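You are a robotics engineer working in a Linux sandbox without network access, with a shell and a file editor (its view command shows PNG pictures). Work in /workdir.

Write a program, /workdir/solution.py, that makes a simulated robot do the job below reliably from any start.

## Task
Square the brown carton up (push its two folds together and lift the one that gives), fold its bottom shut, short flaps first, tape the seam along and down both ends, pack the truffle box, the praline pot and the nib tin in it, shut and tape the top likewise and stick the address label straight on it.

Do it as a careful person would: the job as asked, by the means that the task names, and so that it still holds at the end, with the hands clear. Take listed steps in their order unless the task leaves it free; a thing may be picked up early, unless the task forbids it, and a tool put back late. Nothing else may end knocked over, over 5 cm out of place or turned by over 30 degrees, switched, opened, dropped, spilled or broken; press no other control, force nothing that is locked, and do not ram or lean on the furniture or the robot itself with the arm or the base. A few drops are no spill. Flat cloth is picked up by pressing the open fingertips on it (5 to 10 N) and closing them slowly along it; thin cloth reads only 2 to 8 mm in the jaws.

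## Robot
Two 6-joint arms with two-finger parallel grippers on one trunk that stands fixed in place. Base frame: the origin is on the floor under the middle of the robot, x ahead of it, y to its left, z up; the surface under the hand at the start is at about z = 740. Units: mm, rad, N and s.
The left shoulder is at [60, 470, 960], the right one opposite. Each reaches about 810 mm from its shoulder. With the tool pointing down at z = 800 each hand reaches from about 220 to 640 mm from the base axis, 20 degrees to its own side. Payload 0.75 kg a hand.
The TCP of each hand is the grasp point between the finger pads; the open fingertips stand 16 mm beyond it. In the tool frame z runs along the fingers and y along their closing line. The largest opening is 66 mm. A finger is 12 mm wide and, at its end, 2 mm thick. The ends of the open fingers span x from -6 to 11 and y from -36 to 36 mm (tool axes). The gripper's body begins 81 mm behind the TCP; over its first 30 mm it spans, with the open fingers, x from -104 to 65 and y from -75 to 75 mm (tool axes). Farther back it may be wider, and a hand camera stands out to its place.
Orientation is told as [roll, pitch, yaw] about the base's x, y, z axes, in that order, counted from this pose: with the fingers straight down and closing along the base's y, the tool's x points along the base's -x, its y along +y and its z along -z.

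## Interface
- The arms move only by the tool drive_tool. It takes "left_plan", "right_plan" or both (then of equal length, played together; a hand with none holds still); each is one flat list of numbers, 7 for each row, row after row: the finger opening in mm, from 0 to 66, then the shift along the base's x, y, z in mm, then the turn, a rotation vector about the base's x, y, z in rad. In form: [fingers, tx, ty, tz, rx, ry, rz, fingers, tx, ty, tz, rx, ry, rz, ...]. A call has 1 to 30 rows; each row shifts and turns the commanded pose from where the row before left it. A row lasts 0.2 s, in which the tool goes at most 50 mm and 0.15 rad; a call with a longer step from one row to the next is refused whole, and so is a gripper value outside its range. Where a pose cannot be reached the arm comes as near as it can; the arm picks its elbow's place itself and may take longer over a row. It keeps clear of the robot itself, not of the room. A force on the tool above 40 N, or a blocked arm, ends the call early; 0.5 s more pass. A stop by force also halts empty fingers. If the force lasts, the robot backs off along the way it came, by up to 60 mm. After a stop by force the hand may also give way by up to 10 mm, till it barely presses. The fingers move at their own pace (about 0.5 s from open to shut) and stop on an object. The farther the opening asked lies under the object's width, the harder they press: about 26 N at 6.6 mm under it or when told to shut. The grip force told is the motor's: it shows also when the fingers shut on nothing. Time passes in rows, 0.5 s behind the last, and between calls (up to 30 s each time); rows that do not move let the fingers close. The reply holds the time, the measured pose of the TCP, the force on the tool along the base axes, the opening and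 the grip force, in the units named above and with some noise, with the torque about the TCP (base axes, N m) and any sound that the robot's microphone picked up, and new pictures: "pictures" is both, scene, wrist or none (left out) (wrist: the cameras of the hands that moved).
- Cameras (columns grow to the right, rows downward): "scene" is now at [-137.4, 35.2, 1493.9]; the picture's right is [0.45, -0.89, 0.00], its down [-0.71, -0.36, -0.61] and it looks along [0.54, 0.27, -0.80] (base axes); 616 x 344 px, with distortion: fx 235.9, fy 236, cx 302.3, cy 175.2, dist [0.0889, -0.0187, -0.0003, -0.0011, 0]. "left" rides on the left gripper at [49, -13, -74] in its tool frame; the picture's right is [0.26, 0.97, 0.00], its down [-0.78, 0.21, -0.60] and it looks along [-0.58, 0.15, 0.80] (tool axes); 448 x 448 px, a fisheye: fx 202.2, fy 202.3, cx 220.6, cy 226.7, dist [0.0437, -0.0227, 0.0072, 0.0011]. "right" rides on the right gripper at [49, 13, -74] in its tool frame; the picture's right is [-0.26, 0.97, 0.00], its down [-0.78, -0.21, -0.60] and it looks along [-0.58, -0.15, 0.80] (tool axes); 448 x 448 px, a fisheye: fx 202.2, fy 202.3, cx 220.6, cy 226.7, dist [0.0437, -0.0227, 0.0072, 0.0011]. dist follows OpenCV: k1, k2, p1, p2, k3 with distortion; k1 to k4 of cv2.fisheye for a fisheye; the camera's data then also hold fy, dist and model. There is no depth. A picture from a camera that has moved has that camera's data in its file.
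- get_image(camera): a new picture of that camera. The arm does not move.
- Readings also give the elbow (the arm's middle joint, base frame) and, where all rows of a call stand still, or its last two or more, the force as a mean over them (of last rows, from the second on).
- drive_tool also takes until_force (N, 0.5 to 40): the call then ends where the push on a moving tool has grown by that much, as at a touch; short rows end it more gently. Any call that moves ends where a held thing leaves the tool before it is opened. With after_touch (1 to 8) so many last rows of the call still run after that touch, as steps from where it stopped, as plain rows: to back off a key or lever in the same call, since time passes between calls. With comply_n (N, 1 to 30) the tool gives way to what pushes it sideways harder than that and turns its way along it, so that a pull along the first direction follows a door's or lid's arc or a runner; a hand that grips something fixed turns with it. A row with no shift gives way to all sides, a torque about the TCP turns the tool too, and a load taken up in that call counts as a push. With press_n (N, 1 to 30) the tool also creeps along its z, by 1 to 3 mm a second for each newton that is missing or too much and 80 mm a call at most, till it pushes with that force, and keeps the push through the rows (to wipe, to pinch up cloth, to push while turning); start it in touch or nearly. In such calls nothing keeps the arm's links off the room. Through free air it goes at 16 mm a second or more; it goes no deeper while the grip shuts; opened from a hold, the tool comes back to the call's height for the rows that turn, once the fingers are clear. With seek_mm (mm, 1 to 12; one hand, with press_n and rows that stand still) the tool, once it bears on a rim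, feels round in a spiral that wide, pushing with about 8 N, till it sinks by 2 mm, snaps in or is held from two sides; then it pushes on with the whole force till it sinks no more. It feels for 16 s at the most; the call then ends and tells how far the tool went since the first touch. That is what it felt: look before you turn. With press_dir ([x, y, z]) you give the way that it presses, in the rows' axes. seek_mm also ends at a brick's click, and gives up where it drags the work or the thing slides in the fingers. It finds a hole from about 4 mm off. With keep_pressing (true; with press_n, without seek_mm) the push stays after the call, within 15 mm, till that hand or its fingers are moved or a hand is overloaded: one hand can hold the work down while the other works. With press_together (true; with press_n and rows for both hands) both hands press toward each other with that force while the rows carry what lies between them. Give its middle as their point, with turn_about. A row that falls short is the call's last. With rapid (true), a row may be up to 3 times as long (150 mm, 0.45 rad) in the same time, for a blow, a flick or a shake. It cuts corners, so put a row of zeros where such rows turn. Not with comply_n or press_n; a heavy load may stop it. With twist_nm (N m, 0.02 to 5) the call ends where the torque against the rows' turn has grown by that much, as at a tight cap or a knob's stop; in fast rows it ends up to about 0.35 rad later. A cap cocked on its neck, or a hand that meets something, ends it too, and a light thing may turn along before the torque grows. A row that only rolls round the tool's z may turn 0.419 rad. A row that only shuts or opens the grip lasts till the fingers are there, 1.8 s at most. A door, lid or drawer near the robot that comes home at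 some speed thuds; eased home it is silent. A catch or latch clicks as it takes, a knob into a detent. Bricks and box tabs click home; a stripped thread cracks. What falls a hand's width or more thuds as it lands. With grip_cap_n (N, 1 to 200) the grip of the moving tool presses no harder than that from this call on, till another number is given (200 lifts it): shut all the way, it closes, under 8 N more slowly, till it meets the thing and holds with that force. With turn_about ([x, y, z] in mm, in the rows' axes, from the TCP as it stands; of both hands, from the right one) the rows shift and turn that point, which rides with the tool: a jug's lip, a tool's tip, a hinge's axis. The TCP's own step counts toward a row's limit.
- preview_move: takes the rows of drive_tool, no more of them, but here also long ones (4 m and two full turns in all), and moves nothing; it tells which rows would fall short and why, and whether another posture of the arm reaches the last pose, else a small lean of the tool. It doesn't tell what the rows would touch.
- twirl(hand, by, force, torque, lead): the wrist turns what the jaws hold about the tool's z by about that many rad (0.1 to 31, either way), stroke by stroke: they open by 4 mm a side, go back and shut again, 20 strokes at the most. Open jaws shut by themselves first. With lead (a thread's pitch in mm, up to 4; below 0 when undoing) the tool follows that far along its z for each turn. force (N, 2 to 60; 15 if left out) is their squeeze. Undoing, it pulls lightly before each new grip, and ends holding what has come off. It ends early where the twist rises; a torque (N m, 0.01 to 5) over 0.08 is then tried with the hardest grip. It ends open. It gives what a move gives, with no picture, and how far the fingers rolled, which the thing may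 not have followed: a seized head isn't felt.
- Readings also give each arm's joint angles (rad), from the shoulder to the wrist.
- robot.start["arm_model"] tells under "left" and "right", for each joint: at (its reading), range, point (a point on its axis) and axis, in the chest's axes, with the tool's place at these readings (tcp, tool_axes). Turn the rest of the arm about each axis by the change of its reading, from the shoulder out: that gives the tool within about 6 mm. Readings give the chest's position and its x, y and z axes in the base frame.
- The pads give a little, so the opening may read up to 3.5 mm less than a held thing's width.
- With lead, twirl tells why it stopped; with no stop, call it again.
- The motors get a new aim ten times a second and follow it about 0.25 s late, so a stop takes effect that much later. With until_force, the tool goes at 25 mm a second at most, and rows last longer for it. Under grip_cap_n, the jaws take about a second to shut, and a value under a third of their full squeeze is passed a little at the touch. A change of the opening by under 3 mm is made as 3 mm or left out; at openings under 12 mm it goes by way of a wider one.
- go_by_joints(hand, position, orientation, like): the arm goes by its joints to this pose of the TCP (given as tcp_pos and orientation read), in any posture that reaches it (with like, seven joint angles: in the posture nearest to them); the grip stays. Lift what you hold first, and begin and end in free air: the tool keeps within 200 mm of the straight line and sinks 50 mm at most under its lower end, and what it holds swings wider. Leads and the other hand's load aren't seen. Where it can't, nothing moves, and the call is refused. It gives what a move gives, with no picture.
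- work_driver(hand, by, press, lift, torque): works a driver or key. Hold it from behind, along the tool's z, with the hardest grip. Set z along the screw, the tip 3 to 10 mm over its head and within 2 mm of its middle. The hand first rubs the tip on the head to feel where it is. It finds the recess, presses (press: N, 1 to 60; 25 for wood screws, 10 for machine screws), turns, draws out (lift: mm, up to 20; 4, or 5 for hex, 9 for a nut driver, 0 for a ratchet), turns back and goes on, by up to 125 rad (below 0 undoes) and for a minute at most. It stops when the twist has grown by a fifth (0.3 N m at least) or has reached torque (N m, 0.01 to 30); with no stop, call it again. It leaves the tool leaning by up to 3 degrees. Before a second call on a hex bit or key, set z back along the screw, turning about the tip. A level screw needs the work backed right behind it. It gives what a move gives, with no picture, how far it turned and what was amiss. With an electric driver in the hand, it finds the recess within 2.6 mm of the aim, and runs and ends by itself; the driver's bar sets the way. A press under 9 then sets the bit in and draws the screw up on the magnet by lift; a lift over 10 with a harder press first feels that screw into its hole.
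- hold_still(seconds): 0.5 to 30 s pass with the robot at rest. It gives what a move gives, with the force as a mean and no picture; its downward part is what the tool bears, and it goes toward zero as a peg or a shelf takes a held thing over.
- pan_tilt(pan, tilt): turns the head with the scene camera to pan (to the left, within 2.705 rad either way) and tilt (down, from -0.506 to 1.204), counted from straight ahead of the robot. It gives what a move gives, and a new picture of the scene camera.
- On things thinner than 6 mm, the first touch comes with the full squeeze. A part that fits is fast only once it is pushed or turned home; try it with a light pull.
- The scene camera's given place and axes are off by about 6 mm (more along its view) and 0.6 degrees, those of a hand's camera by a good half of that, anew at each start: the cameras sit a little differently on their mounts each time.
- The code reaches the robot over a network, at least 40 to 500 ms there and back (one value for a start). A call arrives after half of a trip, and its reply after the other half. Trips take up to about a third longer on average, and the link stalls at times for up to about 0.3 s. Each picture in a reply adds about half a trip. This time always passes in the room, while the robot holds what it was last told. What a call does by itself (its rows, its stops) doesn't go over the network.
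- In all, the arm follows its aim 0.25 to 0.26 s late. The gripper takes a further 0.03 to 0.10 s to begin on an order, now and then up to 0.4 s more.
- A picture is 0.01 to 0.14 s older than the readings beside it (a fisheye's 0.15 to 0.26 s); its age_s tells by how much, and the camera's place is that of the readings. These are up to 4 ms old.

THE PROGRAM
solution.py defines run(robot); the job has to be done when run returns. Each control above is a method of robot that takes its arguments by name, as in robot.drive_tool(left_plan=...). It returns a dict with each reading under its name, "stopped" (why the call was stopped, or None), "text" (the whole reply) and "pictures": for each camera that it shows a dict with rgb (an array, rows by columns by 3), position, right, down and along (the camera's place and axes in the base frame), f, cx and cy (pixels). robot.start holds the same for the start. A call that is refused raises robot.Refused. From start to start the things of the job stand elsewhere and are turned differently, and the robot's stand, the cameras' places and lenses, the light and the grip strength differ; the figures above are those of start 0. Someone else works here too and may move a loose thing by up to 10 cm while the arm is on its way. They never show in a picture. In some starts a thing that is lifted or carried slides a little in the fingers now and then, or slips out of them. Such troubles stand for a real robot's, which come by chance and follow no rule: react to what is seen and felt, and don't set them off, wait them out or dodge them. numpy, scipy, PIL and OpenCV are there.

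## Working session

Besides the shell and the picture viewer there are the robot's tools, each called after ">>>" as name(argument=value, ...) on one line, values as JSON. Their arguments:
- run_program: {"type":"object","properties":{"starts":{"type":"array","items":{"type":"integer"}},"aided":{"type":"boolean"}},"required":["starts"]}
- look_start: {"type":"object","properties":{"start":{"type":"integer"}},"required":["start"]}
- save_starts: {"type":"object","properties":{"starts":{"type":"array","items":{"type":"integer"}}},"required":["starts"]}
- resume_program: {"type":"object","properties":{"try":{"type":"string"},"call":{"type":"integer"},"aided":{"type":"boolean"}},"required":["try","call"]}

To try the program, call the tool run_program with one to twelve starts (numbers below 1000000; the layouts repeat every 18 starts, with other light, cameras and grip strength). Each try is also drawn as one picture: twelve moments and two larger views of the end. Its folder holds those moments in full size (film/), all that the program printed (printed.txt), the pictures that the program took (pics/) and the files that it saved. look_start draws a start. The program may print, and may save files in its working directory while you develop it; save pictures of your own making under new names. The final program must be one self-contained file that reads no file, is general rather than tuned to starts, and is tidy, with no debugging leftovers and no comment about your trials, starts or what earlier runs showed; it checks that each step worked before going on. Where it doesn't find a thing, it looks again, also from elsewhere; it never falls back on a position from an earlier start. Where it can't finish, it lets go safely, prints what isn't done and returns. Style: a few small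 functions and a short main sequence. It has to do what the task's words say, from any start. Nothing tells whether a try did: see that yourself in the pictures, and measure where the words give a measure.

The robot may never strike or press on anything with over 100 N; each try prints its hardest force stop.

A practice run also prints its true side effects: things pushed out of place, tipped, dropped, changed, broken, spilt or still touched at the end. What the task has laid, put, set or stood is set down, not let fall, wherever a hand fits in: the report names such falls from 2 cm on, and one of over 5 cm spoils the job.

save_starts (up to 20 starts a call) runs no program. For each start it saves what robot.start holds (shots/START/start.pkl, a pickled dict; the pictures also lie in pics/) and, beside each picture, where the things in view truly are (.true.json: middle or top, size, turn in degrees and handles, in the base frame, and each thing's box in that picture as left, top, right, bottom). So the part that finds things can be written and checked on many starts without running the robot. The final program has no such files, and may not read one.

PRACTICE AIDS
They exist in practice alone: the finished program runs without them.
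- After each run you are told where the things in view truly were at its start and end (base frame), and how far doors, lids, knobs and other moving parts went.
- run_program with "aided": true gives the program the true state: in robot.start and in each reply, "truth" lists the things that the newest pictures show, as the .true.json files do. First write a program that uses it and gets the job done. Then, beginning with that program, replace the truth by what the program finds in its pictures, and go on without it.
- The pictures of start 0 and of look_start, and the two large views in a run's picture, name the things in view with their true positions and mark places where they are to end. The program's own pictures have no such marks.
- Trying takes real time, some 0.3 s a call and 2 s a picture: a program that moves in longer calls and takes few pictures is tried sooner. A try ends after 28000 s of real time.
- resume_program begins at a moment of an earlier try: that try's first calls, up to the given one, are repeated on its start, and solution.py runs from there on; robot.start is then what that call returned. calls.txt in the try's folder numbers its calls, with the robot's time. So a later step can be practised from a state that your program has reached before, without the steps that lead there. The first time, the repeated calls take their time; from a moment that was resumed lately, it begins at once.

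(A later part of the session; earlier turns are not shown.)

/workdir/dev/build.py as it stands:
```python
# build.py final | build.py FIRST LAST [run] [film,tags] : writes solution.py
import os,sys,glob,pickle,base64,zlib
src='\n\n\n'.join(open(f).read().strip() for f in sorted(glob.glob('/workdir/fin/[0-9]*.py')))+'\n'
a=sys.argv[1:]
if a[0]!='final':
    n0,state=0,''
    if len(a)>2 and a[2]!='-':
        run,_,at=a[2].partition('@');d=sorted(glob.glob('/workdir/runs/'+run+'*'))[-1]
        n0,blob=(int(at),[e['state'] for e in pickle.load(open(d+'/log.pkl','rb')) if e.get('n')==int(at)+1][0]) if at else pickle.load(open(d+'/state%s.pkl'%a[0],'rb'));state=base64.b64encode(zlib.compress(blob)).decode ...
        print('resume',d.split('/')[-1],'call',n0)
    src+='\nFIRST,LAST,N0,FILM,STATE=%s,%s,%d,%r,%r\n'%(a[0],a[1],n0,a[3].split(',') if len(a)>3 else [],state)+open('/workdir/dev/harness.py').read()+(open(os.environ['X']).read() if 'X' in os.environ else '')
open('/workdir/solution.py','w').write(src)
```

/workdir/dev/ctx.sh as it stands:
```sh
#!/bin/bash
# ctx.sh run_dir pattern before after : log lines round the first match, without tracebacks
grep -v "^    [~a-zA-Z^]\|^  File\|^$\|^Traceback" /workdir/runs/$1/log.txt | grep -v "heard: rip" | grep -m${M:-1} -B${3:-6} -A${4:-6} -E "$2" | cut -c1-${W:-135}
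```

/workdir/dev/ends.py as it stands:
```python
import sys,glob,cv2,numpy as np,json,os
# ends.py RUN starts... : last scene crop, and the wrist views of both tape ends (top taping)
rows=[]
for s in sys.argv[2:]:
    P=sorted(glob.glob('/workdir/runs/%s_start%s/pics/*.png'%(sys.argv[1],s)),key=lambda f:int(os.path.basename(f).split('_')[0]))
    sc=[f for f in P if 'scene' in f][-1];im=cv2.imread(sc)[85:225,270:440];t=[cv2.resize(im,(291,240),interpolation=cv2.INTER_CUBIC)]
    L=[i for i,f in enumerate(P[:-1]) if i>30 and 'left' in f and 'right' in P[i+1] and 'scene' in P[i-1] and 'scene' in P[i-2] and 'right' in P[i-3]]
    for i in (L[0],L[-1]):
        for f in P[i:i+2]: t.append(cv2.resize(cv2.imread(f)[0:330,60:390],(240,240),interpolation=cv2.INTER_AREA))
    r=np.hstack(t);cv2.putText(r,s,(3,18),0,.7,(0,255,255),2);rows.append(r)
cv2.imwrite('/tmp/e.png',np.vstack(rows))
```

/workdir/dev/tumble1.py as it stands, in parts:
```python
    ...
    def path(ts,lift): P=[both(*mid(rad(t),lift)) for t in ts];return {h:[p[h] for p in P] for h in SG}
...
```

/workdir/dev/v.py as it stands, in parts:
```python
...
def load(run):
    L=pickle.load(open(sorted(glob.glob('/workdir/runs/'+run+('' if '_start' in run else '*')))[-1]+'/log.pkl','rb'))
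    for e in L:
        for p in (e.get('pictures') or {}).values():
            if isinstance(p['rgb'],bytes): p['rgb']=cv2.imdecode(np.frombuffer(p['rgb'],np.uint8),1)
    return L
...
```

View /tmp/e1.png

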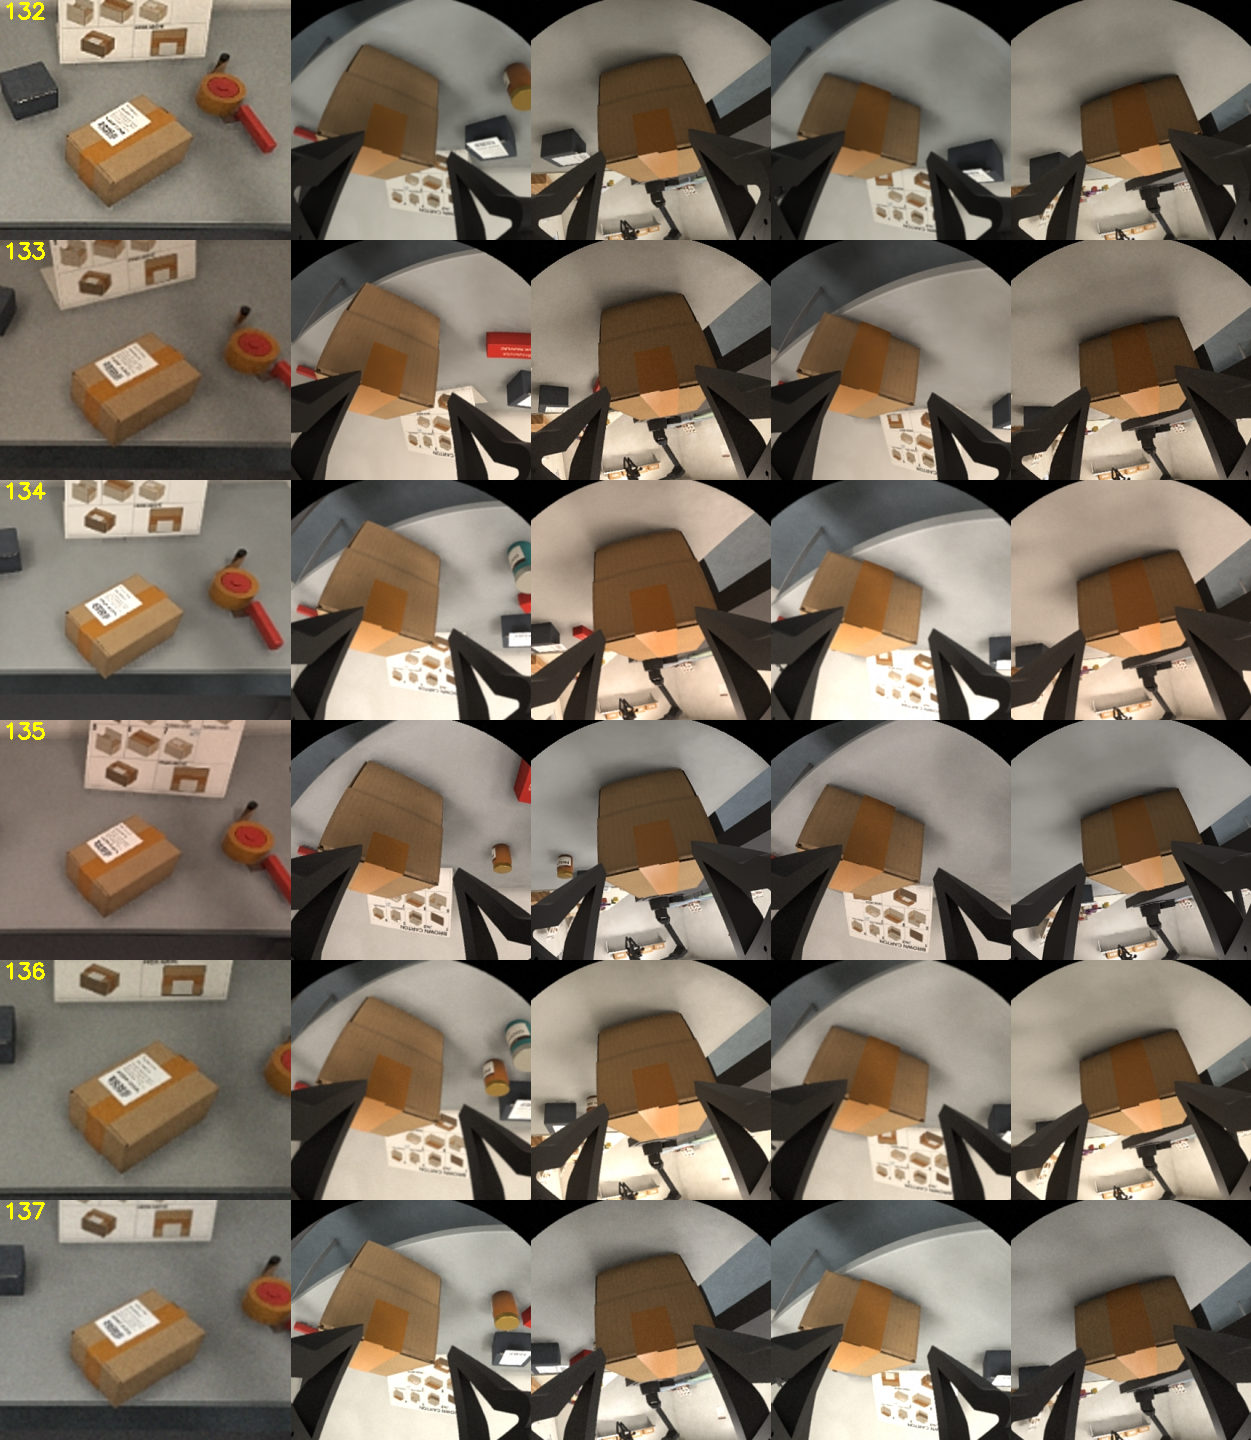

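View /tmp/e.png

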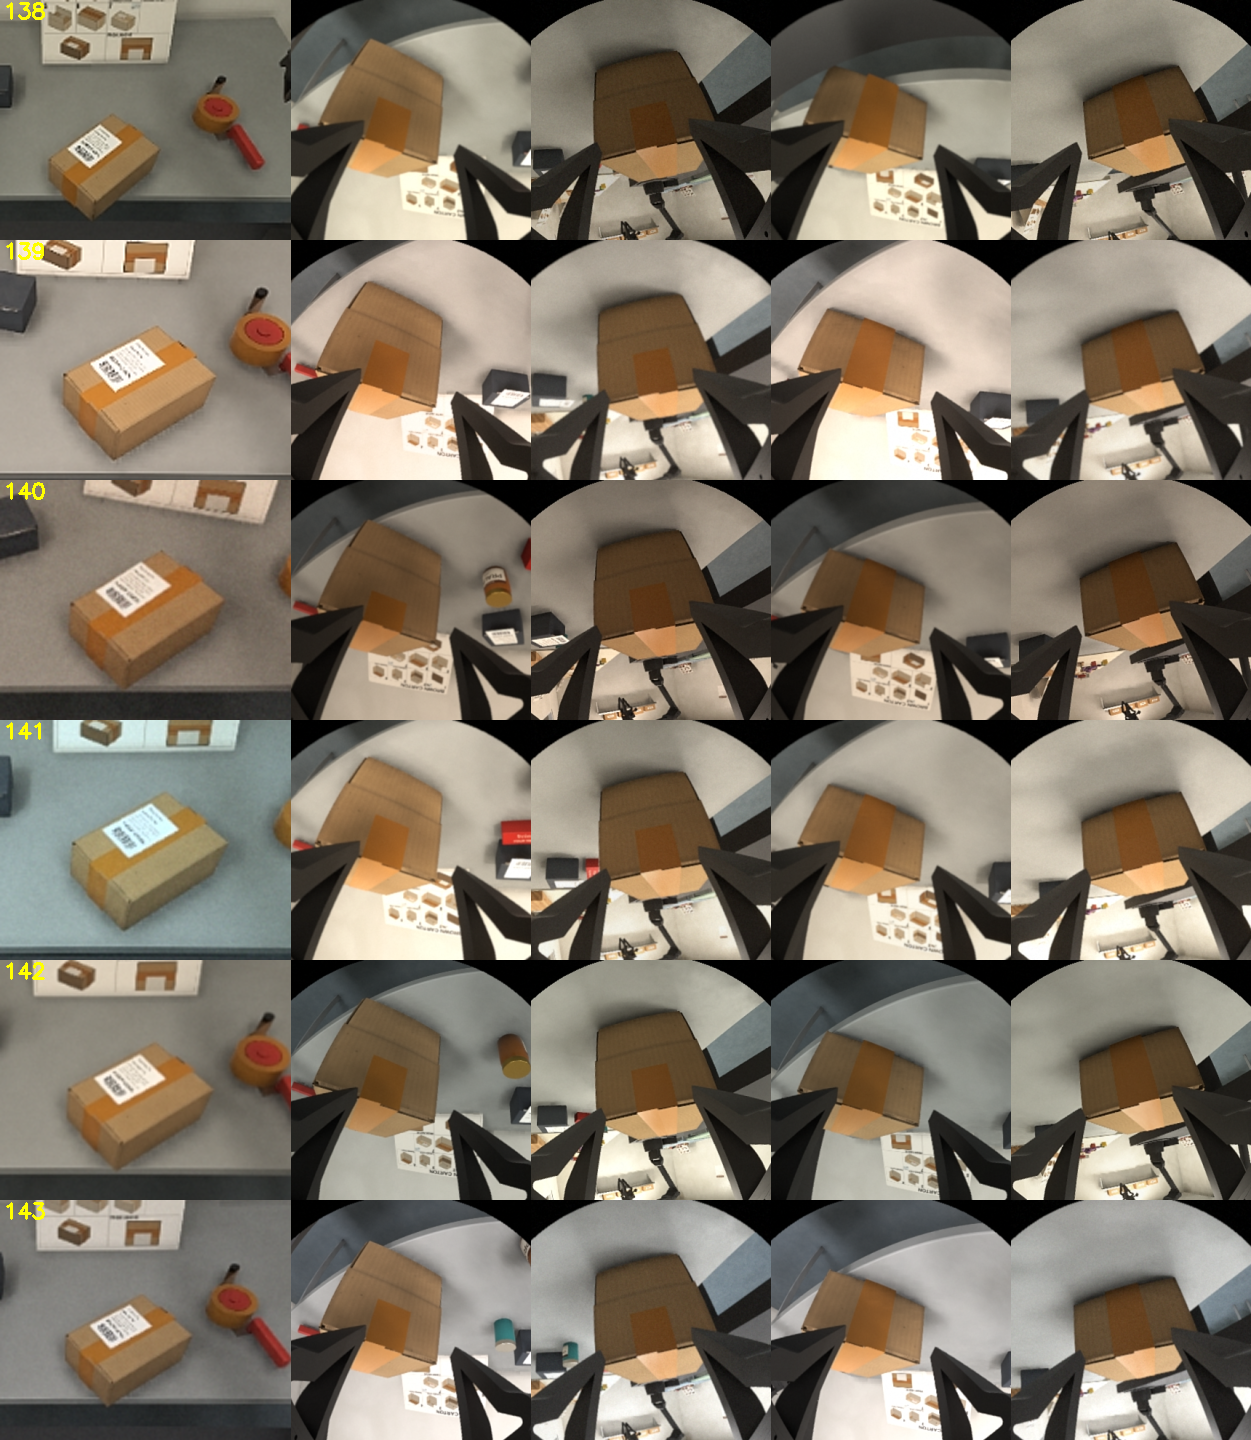

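```bash
cd /workdir; python3 - <<'E'
import glob,cv2,numpy as np,os
T=[]
for s in range(132,144):
    P=sorted(glob.glob('/workdir/runs/104_start%d/pics/*.png'%s),key=lambda f:int(os.path.basename(f).split('_')[0]));K=[os.path.basename(f).split('_')[1][0] for f in P]
    k=''.join(K);j=k.rfind('r'*20);j=k.rfind('ssss',0,j-25);i=k.rfind('r',0,j)
    im=cv2.resize(cv2.imread(P[i])[20:330,70:380],(240,240),interpolation=cv2.INTER_AREA);cv2.putText(im,str(s),(3,18),0,.7,(0,255,255),2);T.append(im)
cv2.imwrite('/tmp/a.png',np.vstack([np.hstack(T[:6]),np.hstack(T[6:])]))
E
python3 dev/build.py 0 12 -
```

```text
(no output)
```

View /tmp/a.png

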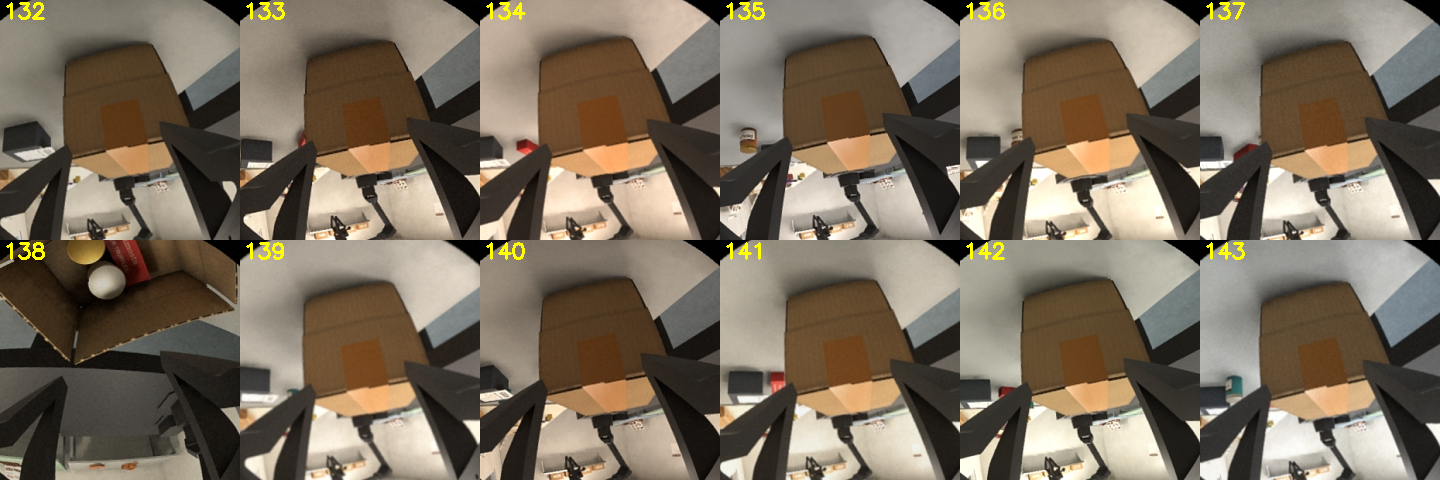

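```bash
cd /workdir && cat > dev/packed.py <<'E'
import glob,cv2,numpy as np,os,re,sys
T=[]
for s in sys.argv[2:]:
    P=sorted(glob.glob('/workdir/runs/%s_start%s/pics/*.png'%(sys.argv[1],s)),key=lambda f:int(os.path.basename(f).split('_')[0]));k=''.join(os.path.basename(f).split('_')[1][0] for f in P)
    j=list(re.finditer('r{18,}',k))[-1].start();i=list(re.finditer('rs{5,}',k[:j]))[-1].start()
    im=cv2.resize(cv2.imread(P[i])[0:260,60:320],(220,220),interpolation=cv2.INTER_AREA);im=cv2.convertScaleAbs(im,alpha=1.5);cv2.putText(im,s,(3,210),0,.7,(0,255,255),2);T.append(im)
while len(T)%6: T.append(T[0]*0)
cv2.imwrite('/tmp/a.png',np.vstack([np.hstack(T[i:i+6]) for i in range(0,len(T),6)]))
E
python3 dev/packed.py 104 $(seq 132 143)
```

```text
(no output)
```

View /tmp/a.png

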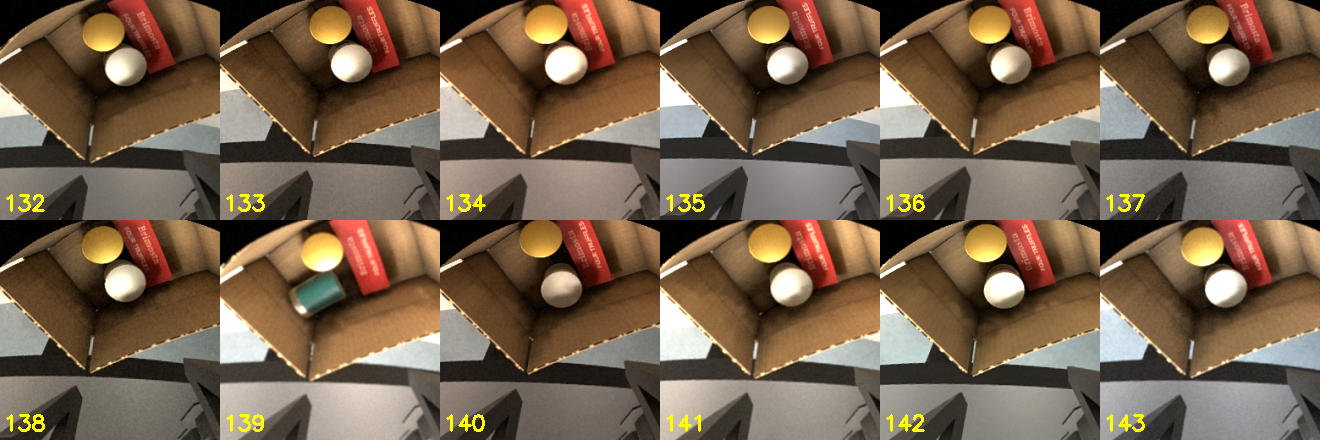

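>>> run_program(starts=[139,138,135,132], aided=true)

```text
start 139: the program ran to its end; ended at 1580 s after 669 calls; force stops 1, the hardest at 44 N; side effects: none; picture: runs/105_start139/film.png
truly, at the start (base frame, mm): brown carton middle [421.0, -39.0, 742.0], turned -115.0 degrees; truffle box middle [370.0, 202.0, 757.0], turned 4.0 degrees; brown carton inside top [383.0, -21.0, 818.0], turned -115.0 degrees; praline pot middle [352.0, 289.0, 773.0], turned 96.0 degrees; nib tin middle [491.0, 276.0, 776.0], turned 103.0 degrees; address label middle [620.0, 119.0, 815.0], turned -105.0 degrees; brown carton back bottom flap middle [279.0, -138.0, 751.0], turned to 0.0 degrees (shut 90.0, open 0.0); brown carton back wall middle [357.0, -174.0, 751.0], turned to 178.0 degrees (shut 90.0, open 0.0); brown carton front bottom flap middle [343.0, -2.0, 742.0], turned to 0.0 degrees (shut 90.0, open 0.0); brown carton left bottom flap middle [361.0, 28.0, 748.0], turned to 0.0 degrees (shut 90.0, open 0.0); brown carton left wall middle [436.0, -7.0, 748.0], turned to 2.0 degrees (shut 90.0, open 0.0); brown carton back top flap middle [435.0, -211.0, 751.0], turned to 0.0 degrees (shut 90.0, open 0.0); brown carton front top flap middle [499.0, -75.0, 742.0], turned to 0.0 degrees (shut 90.0, open 0.0); brown carton left top flap middle [511.0, -42.0, 748.0], turned to 0.0 degrees (shut 90.0, open 0.0); label feeder middle [645.0, 112.0, 777.0], turned -105.0 degrees
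truly, at the end (base frame, mm): brown carton middle [454.0, -115.0, 790.0], turned -56.0 degrees; address label middle [620.0, 119.0, 815.0], turned -105.0 degrees; brown carton right top flap middle [433.0, -222.0, 833.0], turned to 92.0 degrees (shut 90.0, open 0.0); brown carton back top flap middle [362.0, -185.0, 838.0], turned to 90.2 degrees (shut 90.0, open 0.0); brown carton right wall middle [455.0, -253.0, 790.0], turned to 87.6 degrees (shut 90.0, open 0.0); brown carton back wall middle [331.0, -206.0, 790.0], turned to 92.4 degrees (shut 90.0, open 0.0); red tape gun middle [505.0, -453.0, 769.0], turned 17.0 degrees; brown carton front top flap middle [422.0, -136.0, 838.0], turned to 90.2 degrees (shut 90.0, open 0.0); brown carton left top flap middle [352.0, -99.0, 834.0], turned to 89.9 degrees (shut 90.0, open 0.0)
truly, parts that move: brown carton back bottom flap turns from 90 (shut) to 0 (open) degrees: 0 at the start, -0.5 to 90.4 on the way, 90 at the end; brown carton back wall turns from 90 (shut) to 0 (open) degrees: 178 at the start, 45 to 178 on the way, 92.4 at the end; brown carton front bottom flap turns from 90 (shut) to 0 (open) degrees: 0 at the start, 0 to 90.4 on the way, 90 at the end; brown carton left bottom flap turns from 90 (shut) to 0 (open) degrees: 0 at the start, -1.1 to 152.9 on the way, 89.7 at the end; brown carton left wall turns from 90 (shut) to 0 (open) degrees: 2 at the start, 2 to 135 on the way, 87.6 at the end; brown carton back top flap turns from 90 (shut) to 0 (open) degrees: 0 at the start, -2 to 90.5 on the way, 90.2 at the end; brown carton front top flap turns from 90 (shut) to 0 (open) degrees: 0 at the start, -0.2 to 90.3 on the way, 90.2 at the end; brown carton left top flap turns from 90 (shut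) to 0 (open) degrees: 0 at the start, -1.3 to 99.9 on the way, 89.9 at the end
Trouble with squaring the carton up: stopped in row 3 (left hand): the force on the tool passed its limit at 44 N (the readings are from after the stop); the commanded pose is now the measured one.
Trouble with squaring the carton up: the left arm cannot reach its aim.

start 138: the program ran to its end; ended at 1302 s after 613 calls; force stops 0; side effects: none; picture: runs/105_start138/film.png
truly, at the start (base frame, mm): brown carton middle [436.0, -35.0, 742.0], turned -93.0 degrees; truffle box middle [446.0, 242.0, 757.0], turned 88.0 degrees; brown carton inside top [394.0, -33.0, 818.0], turned -93.0 degrees; praline pot middle [361.0, 165.0, 773.0], turned -37.0 degrees; nib tin middle [335.0, 306.0, 776.0], turned -50.0 degrees; address label middle [615.0, 200.0, 815.0], turned -90.0 degrees; brown carton front bottom flap middle [350.0, -31.0, 742.0], turned to 0.0 degrees (shut 90.0, open 0.0); brown carton left bottom flap middle [355.0, 4.0, 748.0], turned to 0.0 degrees (shut 90.0, open 0.0); brown carton back bottom flap middle [342.0, -180.0, 751.0], turned to 0.0 degrees (shut 90.0, open 0.0); brown carton left wall middle [438.0, 0.0, 748.0], turned to 2.0 degrees (shut 90.0, open 0.0); brown carton back wall middle [428.0, -185.0, 751.0], turned to 178.0 degrees (shut 90.0, open 0.0); brown carton left top flap middle [520.0, -4.0, 748.0], turned to 0.0 degrees (shut 90.0, open 0.0); brown carton front top flap middle [522.0, -40.0, 742.0], turned to 0.0 degrees (shut 90.0, open 0.0); brown carton back top flap middle [514.0, -189.0, 751.0], turned to 0.0 degrees (shut 90.0, open 0.0); label feeder middle [641.0, 200.0, 777.0], turned -90.0 degrees
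truly, at the end (base frame, mm): brown carton middle [448.0, -113.0, 790.0], turned -54.0 degrees; address label middle [615.0, 200.0, 815.0], turned -90.0 degrees; brown carton right top flap middle [430.0, -220.0, 834.0], turned to 89.9 degrees (shut 90.0, open 0.0); brown carton back top flap middle [358.0, -185.0, 838.0], turned to 90.2 degrees (shut 90.0, open 0.0); brown carton back wall middle [327.0, -207.0, 790.0], turned to 92.2 degrees (shut 90.0, open 0.0); brown carton right wall middle [454.0, -251.0, 790.0], turned to 87.8 degrees (shut 90.0, open 0.0); red tape gun middle [505.0, -464.0, 769.0], turned 10.0 degrees; brown carton front top flap middle [417.0, -135.0, 838.0], turned to 90.2 degrees (shut 90.0, open 0.0); brown carton left top flap middle [346.0, -100.0, 834.0], turned to 89.9 degrees (shut 90.0, open 0.0)
truly, parts that move: brown carton front bottom flap turns from 90 (shut) to 0 (open) degrees: 0 at the start, 0 to 90.3 on the way, 90 at the end; brown carton left bottom flap turns from 90 (shut) to 0 (open) degrees: 0 at the start, 0 to 149.1 on the way, 89.7 at the end; brown carton back bottom flap turns from 90 (shut) to 0 (open) degrees: 0 at the start, 0 to 90.3 on the way, 90 at the end; brown carton left wall turns from 90 (shut) to 0 (open) degrees: 2 at the start, 2 to 135 on the way, 87.8 at the end; brown carton back wall turns from 90 (shut) to 0 (open) degrees: 178 at the start, 45 to 178 on the way, 92.2 at the end; brown carton left top flap turns from 90 (shut) to 0 (open) degrees: 0 at the start, -0.5 to 99.9 on the way, 89.9 at the end; brown carton front top flap turns from 90 (shut) to 0 (open) degrees: 0 at the start, 0 to 90.3 on the way, 90.2 at the end; brown carton back top flap turns from 90 (shut) to 0 (open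) degrees: 0 at the start, -0.3 to 90.4 on the way, 90.2 at the end

start 135: the program ran to its end; ended at 1397 s after 628 calls; force stops 0; side effects: none; picture: runs/105_start135/film.png
truly, at the start (base frame, mm): truffle box middle [342.0, 144.0, 757.0], turned -13.0 degrees; brown carton inside top [438.0, -73.0, 818.0], turned -82.0 degrees; praline pot middle [603.0, 88.0, 773.0], turned 32.0 degrees; nib tin middle [338.0, 292.0, 776.0], turned 52.0 degrees; address label middle [477.0, 260.0, 815.0], turned -86.0 degrees; brown carton left bottom flap middle [393.0, -44.0, 748.0], turned to 0.0 degrees (shut 90.0, open 0.0); brown carton front bottom flap middle [394.0, -79.0, 742.0], turned to 0.0 degrees (shut 90.0, open 0.0); brown carton back bottom flap middle [414.0, -228.0, 751.0], turned to 0.0 degrees (shut 90.0, open 0.0); brown carton left wall middle [475.0, -33.0, 748.0], turned to 2.0 degrees (shut 90.0, open 0.0); brown carton back wall middle [500.0, -216.0, 751.0], turned to 178.0 degrees (shut 90.0, open 0.0); brown carton left top flap middle [557.0, -22.0, 748.0], turned to 0.0 degrees (shut 90.0, open 0.0); brown carton front top flap middle [565.0, -56.0, 742.0], turned to 0.0 degrees (shut 90.0, open 0.0); brown carton back top flap middle [585.0, -205.0, 751.0], turned to 0.0 degrees (shut 90.0, open 0.0); label feeder middle [503.0, 262.0, 777.0], turned -86.0 degrees
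truly, at the end (base frame, mm): brown carton middle [457.0, -116.0, 790.0], turned -56.0 degrees; address label middle [477.0, 260.0, 815.0], turned -86.0 degrees; brown carton right top flap middle [436.0, -223.0, 834.0], turned to 89.9 degrees (shut 90.0, open 0.0); brown carton back top flap middle [365.0, -186.0, 838.0], turned to 90.2 degrees (shut 90.0, open 0.0); red tape gun middle [443.0, -516.0, 769.0], turned 10.0 degrees; brown carton back wall middle [333.0, -207.0, 790.0], turned to 91.9 degrees (shut 90.0, open 0.0); brown carton right wall middle [458.0, -254.0, 790.0], turned to 88.1 degrees (shut 90.0, open 0.0); brown carton front top flap middle [426.0, -138.0, 838.0], turned to 90.2 degrees (shut 90.0, open 0.0); label feeder middle [503.0, 262.0, 777.0], turned -86.0 degrees; brown carton left top flap middle [355.0, -100.0, 834.0], turned to 89.9 degrees (shut 90.0, open 0.0)
truly, parts that move: brown carton left bottom flap turns from 90 (shut) to 0 (open) degrees: 0 at the start, 0 to 152.7 on the way, 89.7 at the end; brown carton front bottom flap turns from 90 (shut) to 0 (open) degrees: 0 at the start, 0 to 90.4 on the way, 90 at the end; brown carton back bottom flap turns from 90 (shut) to 0 (open) degrees: 0 at the start, -0.6 to 90.4 on the way, 90 at the end; brown carton left wall turns from 90 (shut) to 0 (open) degrees: 2 at the start, 2 to 135 on the way, 88.1 at the end; brown carton back wall turns from 90 (shut) to 0 (open) degrees: 178 at the start, 45 to 178 on the way, 91.9 at the end; brown carton left top flap turns from 90 (shut) to 0 (open) degrees: 0 at the start, -1.1 to 99.8 on the way, 89.9 at the end; brown carton front top flap turns from 90 (shut) to 0 (open) degrees: 0 at the start, -0.2 to 90.3 on the way,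 90.2 at the end; brown carton back top flap turns from 90 (shut) to 0 (open) degrees: 0 at the start, -1.3 to 90.5 on the way, 90.2 at the end

start 132: the program ran to its end; ended at 1287 s after 617 calls; force stops 0; side effects: none; picture: runs/105_start132/film.png
truly, at the start (base frame, mm): brown carton middle [395.0, -111.0, 742.0], turned -66.0 degrees; truffle box middle [475.0, 250.0, 757.0], turned 8.0 degrees; brown carton inside top [356.0, -128.0, 818.0], turned -66.0 degrees; praline pot middle [395.0, 113.0, 773.0], turned 51.0 degrees; nib tin middle [266.0, 304.0, 776.0], turned -92.0 degrees; address label middle [569.0, 57.0, 815.0], turned -67.0 degrees; brown carton left bottom flap middle [305.0, -112.0, 748.0], turned to 0.0 degrees (shut 90.0, open 0.0); label feeder middle [593.0, 67.0, 777.0], turned -67.0 degrees; brown carton front bottom flap middle [316.0, -146.0, 742.0], turned to 0.0 degrees (shut 90.0, open 0.0); brown carton left wall middle [380.0, -79.0, 748.0], turned to 2.0 degrees (shut 90.0, open 0.0); brown carton left top flap middle [456.0, -45.0, 748.0], turned to 0.0 degrees (shut 90.0, open 0.0); brown carton back bottom flap middle [377.0, -283.0, 751.0], turned to 0.0 degrees (shut 90.0, open 0.0); brown carton front top flap middle [474.0, -76.0, 742.0], turned to 0.0 degrees (shut 90.0, open 0.0); brown carton back wall middle [455.0, -248.0, 751.0], turned to 178.0 degrees (shut 90.0, open 0.0); brown carton back top flap middle [534.0, -213.0, 751.0], turned to 0.0 degrees (shut 90.0, open 0.0)
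truly, at the end (base frame, mm): brown carton middle [462.0, -117.0, 790.0], turned -56.0 degrees; address label middle [569.0, 57.0, 815.0], turned -67.0 degrees; brown carton right top flap middle [440.0, -224.0, 834.0], turned to 89.9 degrees (shut 90.0, open 0.0); brown carton back top flap middle [370.0, -187.0, 838.0], turned to 90.2 degrees (shut 90.0, open 0.0); brown carton back wall middle [338.0, -208.0, 790.0], turned to 92.4 degrees (shut 90.0, open 0.0); brown carton right wall middle [463.0, -255.0, 790.0], turned to 87.6 degrees (shut 90.0, open 0.0); brown carton front top flap middle [430.0, -138.0, 838.0], turned to 90.2 degrees (shut 90.0, open 0.0); red tape gun middle [555.0, -441.0, 769.0], turned 18.0 degrees; brown carton left top flap middle [359.0, -101.0, 834.0], turned to 89.9 degrees (shut 90.0, open 0.0)
truly, parts that move: brown carton left bottom flap turns from 90 (shut) to 0 (open) degrees: 0 at the start, 0 to 151.3 on the way, 89.7 at the end; brown carton front bottom flap turns from 90 (shut) to 0 (open) degrees: 0 at the start, 0 to 90.3 on the way, 90 at the end; brown carton left wall turns from 90 (shut) to 0 (open) degrees: 2 at the start, 2 to 135 on the way, 87.6 at the end; brown carton left top flap turns from 90 (shut) to 0 (open) degrees: 0 at the start, -1 to 99.8 on the way, 89.9 at the end; brown carton back bottom flap turns from 90 (shut) to 0 (open) degrees: 0 at the start, 0 to 90.3 on the way, 90 at the end; brown carton front top flap turns from 90 (shut) to 0 (open) degrees: 0 at the start, -0.1 to 90.3 on the way, 90.2 at the end; brown carton back wall turns from 90 (shut) to 0 (open) degrees: 178 at the start, 45 to 178 on the way, 92.4 at the end; brown carton back top flap turns from 90 (shut) to 0 (open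) degrees: 0 at the start, -0.9 to 90.4 on the way, 90.2 at the end
```

```bash
cd /workdir && cp dev/solution_104.py solution.py
W=120 bash dev/ctx.sh 105_start139 "passed its limit" 9 2; for s in 139 138 135 132; do awk '/== step 10/{f=1} /== step 11/{f=0} f' runs/105_start$s/log.txt | grep "set_down<stow\|held\|fit r nib" | tail -7 | sed 's/set_down<stow//; s/^ *//' | cut -c1-62 | tr '\n' '|'; echo; done; python3 - <<'E'
import pickle
for r in ['105_start%d'%s for s in (139,138,135,132)]:
    L=pickle.load(open('/workdir/runs/%s/log.pkl'%r,'rb'));st=0;o={}
    for e in L:
        if 'step' in e: st=e['step'];continue
        if e['call']=='get_image' and st in(8,10):
            for t in e['truth']:
                if t['name'].endswith(('left bottom flap','right bottom flap')): o[st,t['name'].split()[2]]=t['now']
                if st==10 and t['name'] in('nib tin','praline pot','truffle box'): o[t['name'][:3]]=(t['centre'][2],t['tilt'])
    print(r[-3:],o)
E
```

```text
90 square_up<go L[421,49,771] e[-1,0,-1] F[1,-1,2] w66.1 R[372,-353,771] e[0,-1,-1] F[1,0,2] w66.1 
91 square_up<go L[421,48,760] e[-1,0,-2] F[-2,2,2] w66.1 R[371,-353,762] e[-1,-1,-1] F[-2,-1,3] w66.1 
92 square_up<go L[421,48,756] e[-1,1,0] F[-6,7,17] w65.4 
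93 square_up<go R[380,-330,760] e[3,-16,-2] F[-8,-13,6] w66.1 
94 square_up<go R[393,-317,855] e[12,-37,0] F[-6,-24,1] w66.1 
95 square_up<go L[432,61,756] e[11,19,-6] F[-7,15,2] w66.1 R[388,-303,864] e[7,-16,3] F[3,-8,-1] w65.7 
96 square_up<go L[443,30,756] e[27,31,-5] F[-8,20,3] w66.1 R[387,-329,881] e[10,-12,6] F[6,-7,0] w66.1 
97 square_up<go L[447,3,757] e[35,39,-5] F[-9,26,9] w66.1 R[384,-352,893] e[10,-14,7] F[5,-9,1] w66.1 
98 square_up<go L[460,-11,758] e[52,49,-1] F[4,20,10] w66.1 R[390,-363,911] e[15,-29,10] F[-2,-19,5] w66.1 
   >> stopped in row 3 (left hand): the force on the tool passed its limit at 44 N (the readings are from after the stop
99 square_up<go L[463,-14,759] e[58,73,2] F[-5,4,2] w66.1 R[391,-366,913] e[16,-39,6] F[0,-2,0] w66.1 
<run_path>.Trouble: stopped in row 3 (left hand): the force on the tool passed its limit at 44 N (the readings are from 
487  R[347,-152,906] e[1,0,1] F[1,0,2] w53.2 |488  R[346,-153,854] e[-1,-1,-1] F[0,0,1] w53.2 |489  R[347,-152,836] e[0,1,4] F[1,1,8] w53.2 |490  R[346,-152,815] e[-1,1,-2] F[1,1,1] w53.6 |491  R[346,-152,810] e[0,0,0] F[2,0,2] w53.6 |492  R[345,-153,807] e[-2,0,-3] F[3,2,1] w66.1 |493  R[345,-153,1004] e[-1,0,-1] F[0,2,-4] w66.1 |
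431  R[347,-158,911] e[0,0,6] F[1,0,3] w52.9 |432  R[347,-159,859] e[-1,-1,4] F[1,1,2] w52.9 |433  R[347,-158,833] e[0,0,1] F[0,1,2] w52.9 |434  R[347,-158,818] e[0,0,1] F[1,0,2] w52.9 |435  R[347,-158,810] e[0,0,0] F[0,1,2] w52.9 |436  R[347,-158,809] e[-1,0,-1] F[-3,-4,1] w65.9 |437  R[348,-156,1005] e[0,2,0] F[0,0,-3] w65.9 |
448  R[350,-154,908] e[1,-1,3] F[0,1,2] w52.9 |449  R[349,-153,856] e[0,-1,1] F[1,0,2] w52.9 |450  R[349,-153,832] e[0,-1,0] F[1,1,2] w52.9 |451  R[349,-153,817] e[1,0,0] F[1,1,2] w52.9 |452  R[348,-153,809] e[-1,0,-1] F[1,1,2] w52.9 |453  R[347,-153,808] e[-2,0,-2] F[2,1,2] w65.9 |454  R[346,-151,1005] e[-2,2,0] F[2,1,-4] w65.9 |
438  R[352,-155,911] e[0,1,6] F[1,1,2] w52.8 |439  R[351,-155,859] e[-1,0,4] F[2,1,2] w52.8 |440  R[350,-156,830] e[-1,0,-2] F[-5,-5,0] w52.8 |441  R[352,-155,819] e[0,0,2] F[0,0,1] w52.8 |442  R[352,-154,810] e[1,1,0] F[1,2,1] w52.8 |443  R[352,-155,809] e[0,1,-1] F[1,1,2] w66.0 |444  R[353,-155,1006] e[1,0,1] F[0,1,-4] w66.0 |
139 {(8, 'right'): 89.9, (8, 'left'): 90.0, 'tru': (763.0, 5), 'pra': (780.0, 8), 'nib': (783.0, 4), (10, 'right'): 89.9, (10, 'left'): 89.9}
138 {(8, 'right'): 89.9, 'tru': (763.0, 6), 'pra': (780.0, 8), 'nib': (783.0, 7), (10, 'right'): 89.9, (10, 'left'): 89.8}
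135 {(8, 'right'): 89.9, (8, 'left'): 89.9, 'tru': (763.0, 5), 'pra': (780.0, 7), 'nib': (783.0, 3), (10, 'right'): 89.9, (10, 'left'): 89.8}
132 {(8, 'right'): 89.9, (8, 'left'): 89.9, 'tru': (763.0, 5), 'pra': (780.0, 7), 'nib': (783.0, 5), (10, 'right'): 89.9, (10, 'left'): 89.8}
```

```bash
cd /workdir && sed -n 1,22p fin/7_pack.py; sed -n '/^def stow/,$p' fin/7_pack.py; ls runs/104_start139/pics | grep png | awk -F_ '$1>430 && $1<500' | tr '\n' ' '
```

```text
# ---------------------------------------------------------------- packing

# Where each thing goes, counted from the carton's middle, and how the right hand holds it to clear the flaps.
Slot = namedtuple("Slot", "along far heading tilt ahead squeeze top")
SLOTS = {"truffle box": Slot(-20, 0, -90, 28, 28, 12, "red"), "praline pot": Slot(33, 32, -90, 22, 0, 16, "gold"),
         "nib tin": Slot(33, -32, 80, 22, 0, 16, "steel")}


def best_grasp(arm, good, place, obstacles, tilts, aheads):
    """The roomiest grasp near the top of a thing, and its room. `ahead` counts from the middle, the way the fingers are tipped."""
    options = []
    for tilt, ahead, azimuth in grid(tilts, aheads, range(0, 360, 20 if good.round else 180)):
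        grip = level(azimuth) * ahead + Z * (good.size[2] - (10 if good.round else 4))
        grasp = Held(arm, good, grip, lean(azimuth, tilt), min(66, 2 * good.size[1] + 13))
        room = min(30, grasp.ease(place, obstacles), grasp.ease(place, (), [90]))
        options.append((min(room, 15) + room / 4 - abs(ahead) / 9 - abs(tilt - 20) / 20, grasp, room))
    return max(options, key=lambda option: option[0])[1:]


def packing_grasp(cell, good, place, obstacles):
    slot = SLOTS[good.name]
    return best_grasp(cell.right, good, place, obstacles, [slot.tilt], [slot.ahead])
def stow(cell, good):
    """The right hand stands a thing in the carton. If need be, either hand first moves it to where that one can take it."""
    carton, slot, obstacles = cell.carton, SLOTS[good.name], neighbours(cell, good)

    def any_grasp(arm):
        return best_grasp(arm, good, good.place, obstacles, range(0, 49, 12), [0] if good.round else (0, -22, 22, -45, 45))

    def right_grasp():
        grasp, room = packing_grasp(cell, good, good.place, obstacles)
        require(room > 0, f"the {good.name} is out of the right hand's reach")
        return grasp

    if packing_grasp(cell, good, good.place, obstacles)[1] < 12:
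        mover = max(cell.arms, key=lambda arm: min(4, any_grasp(arm)[1]))
        held = pick_up(cell, good, lambda: any_grasp(mover)[0], carton.rim, slot.squeeze)
        lift_clear(cell, held, obstacles)
        hand_over(cell, held, obstacles)
    held = pick_up(cell, good, right_grasp, carton.rim, slot.squeeze)
    lift_clear(cell, held, obstacles)
    cell.track(carton)
    place = vec(*carton.top(slot.along, slot.far)[:2], carton.place[2] + slot.heading - heading(held.R[:, 2]))
    set_down(cell, held, place, carton.rim - 5, hover=195, height=8)


def is_packed(cell, good):
    """Whether the right hand's camera sees the thing's top at its slot in the carton."""
    right, carton, slot = cell.right, cell.carton, SLOTS[good.name]
    right.travel(Aim(carton.top(slot.along, slot.far, 165), lean(carton.place[2] + slot.heading, slot.tilt), 66), carton.rim)
    spots = carton.top(slot.along, slot.far, -35) + grid(range(-30, 31, 6), range(-30, 31, 6), [0]) @ carton.pose[1].T
    view = cell.look("right")
    right.park(floor=carton.rim)
    return view.shows(slot.top, spots[:, None] + ring(0 * Z, 6)).max() > 0.6


def pack_next(cell):
    """A thing that has slipped out of the fingers is taken up again, unless it has landed in the carton."""
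    good = cell.goods[0]
    cell.track(cell.carton)
    if not (cell.retries and is_packed(cell, good)):
        for thing in cell.goods[1:]:
            manages(cell, cell.track, thing)
        if cell.retries and has_fallen_over(cell, good, lying := toppled(good)):
            stand_up(cell, good, lying)
        cell.track(good)
        require_on_table(cell, good)
        stow(cell, good)
        require(is_packed(cell, good), f"the {good.name} is not in the carton")
    cell.goods.remove(good)
439_right.png 441_scene.png 442_scene.png 444_left.png 446_left.png 451_left.png 453_left.png 462_scene.png 464_right.png 466_right.png 471_right.png 472_scene.png 475_right.png 486_right.png 491_scene.png 
```

```bash
cd /workdir && sed -i 's/"truffle box": Slot(-20, 0/"truffle box": Slot(-28, 0/' fin/7_pack.py; grep -v "^    [~a-zA-Z^]\|^  File\|^$\|^Traceback" runs/105_start139/log.txt | awk '/passed its limit/{f=1} f' | sed -n '4,34p' | grep "fit\|Trouble\|==" | cut -c1-84 | awk '!/q [0-6]?[0-9] /' | head -8; for r in 105_start139 105_start138 105_start135 105_start132 100_start120 100_start121 100_start124 100_start125 100_start126 100_start127 100_start128 100_start129 100_start130 100_start131; do echo ${r:9} $(grep "square_up<go" runs/$r/log.txt | sed -n '4,7p' | grep -o "e\[[^]]*\]" | tr '\n' ' ') $(grep -B1 -m1 "square_up<go" runs/$r/log.txt | head -1 | sed 's/.*carton//; s/ q.*err//; s/z7.*//'); done
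```

```text
== step 2 squaring the carton up call 104 cpu 29
<run_path>.Trouble: the left arm cannot reach its aim
139 e[3,-16,-2] e[12,-37,0] e[11,19,-6] e[7,-16,3] e[27,31,-5] e[10,-12,6] [397,-150,83,2] [ 2.3 -0.7 -0.4 0. ]
138 e[7,-19,-1] e[10,-12,4] e[4,5,-3] e[7,-6,4] e[7,10,-4] e[7,-5,4] [393,-169,88,2] [ 7.3 -2.5 -0.2 0. ]
135 e[8,-18,-1] e[10,-12,5] e[3,6,-5] e[8,-5,4] e[8,7,-2] e[6,-3,4] [401,-162,88,2] [ 1.5 -2.7 -0.4 0. ]
132 e[8,-20,-1] e[12,-16,5] e[3,8,-4] e[8,-5,3] e[8,9,-3] e[6,-2,3] [378,-190,86,2] [-5.8 0. -0.3 0. ]
120 e[9,-18,-1] e[11,-11,5] e[2,6,-3] e[8,-3,5] e[8,9,-2] e[7,-4,5] [391,-159,89,2] [ 1.5 -0.1 -0.2 0. ]
121 e[6,-18,0] e[10,-10,7] e[2,6,-5] e[8,-3,6] e[8,9,-4] e[8,-2,7] [395,-151,79,2] [-0.4 -1.9 0. 0. ]
124 e[7,-15,0] e[9,-11,4] e[4,7,-3] e[7,-2,5] e[8,8,-3] e[7,-3,6] [394,-179,89,2] [-5.5 -1.3 0.1 0. ]
125 e[8,-18,-1] e[9,-12,4] e[4,7,-4] e[8,-4,4] e[8,9,-3] e[6,-4,5] [410,-157,89,2] [ 3. -0.2 -0.2 0. ]
126 e[6,-16,0] e[9,-10,5] e[2,6,-4] e[6,-3,4] e[5,8,-4] e[5,-3,4] [392,-183,90,2] [ 3.6 -5.9 -0.3 0. ]
127 e[7,-16,-1] e[8,-10,4] e[4,8,-3] e[7,-3,4] e[8,9,-5] e[6,-4,5] [427,-168,87,2] [ 0.2 1.8 -0.3 0. ]
128 e[6,-18,-3] e[17,-34,3] e[1,5,-4] e[6,-6,1] e[7,7,-3] e[6,-4,2] [411,-171,98,2] [-3. -2.9 -0.3 0. ]
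129 e[8,-15,0] e[9,-12,3] e[5,6,-2] e[7,-4,3] e[8,9,-2] e[6,-5,3] [402,-166,92,2] [0.2 6.3 0.7 0. ]
130 e[8,-19,-1] e[12,-14,6] e[4,7,-4] e[7,-6,4] e[9,11,-4] e[7,-3,5] [381,-183,86,2] [ 1.8 2.1 -0. 0. ]
131 e[5,-17,-1] e[8,-12,4] e[2,5,-4] e[6,-5,3] e[8,9,-2] e[4,-4,3] [412,-177,94,2] [1.6 3.1 0.2 0. ]
```

```bash
cd /workdir && cmp solution.py dev/solution_104.py && echo same; wc -l solution.py fin/*; diff -r fin dev/fin_104; cat /tmp/d.sh
```

```text
same
  1694 solution.py
   163 fin/1_kin.py
   203 fin/2_shapes.py
   205 fin/3_vision.py
   305 fin/4_motion.py
   208 fin/5_setup.py
   340 fin/6_close.py
   120 fin/7_pack.py
    77 fin/8_label.py
    67 fin/9_main.py
  3382 total
diff -r fin/7_pack.py dev/fin_104/7_pack.py
5c5
< SLOTS = {"truffle box": Slot(-28, 0, -90, 28, 28, 12, "red"), "praline pot": Slot(33, 32, -90, 22, 0, 16, "gold"),
---
> SLOTS = {"truffle box": Slot(-20, 0, -90, 28, 28, 12, "red"), "praline pot": Slot(33, 32, -90, 22, 0, 16, "gold"),
cd /workdir; (timeout 280 python3 dev/dry2.py 0 2 5 9 > /tmp/a & OFF=1 timeout 280 python3 dev/dry2.py 1 4 11 15 >/tmp/b; wait); cat /tmp/a /tmp/b | sed -E 's/[LR]jump=[-0-9]*\([a-z_:0-9]*\)//g' | cut -c1-330
```

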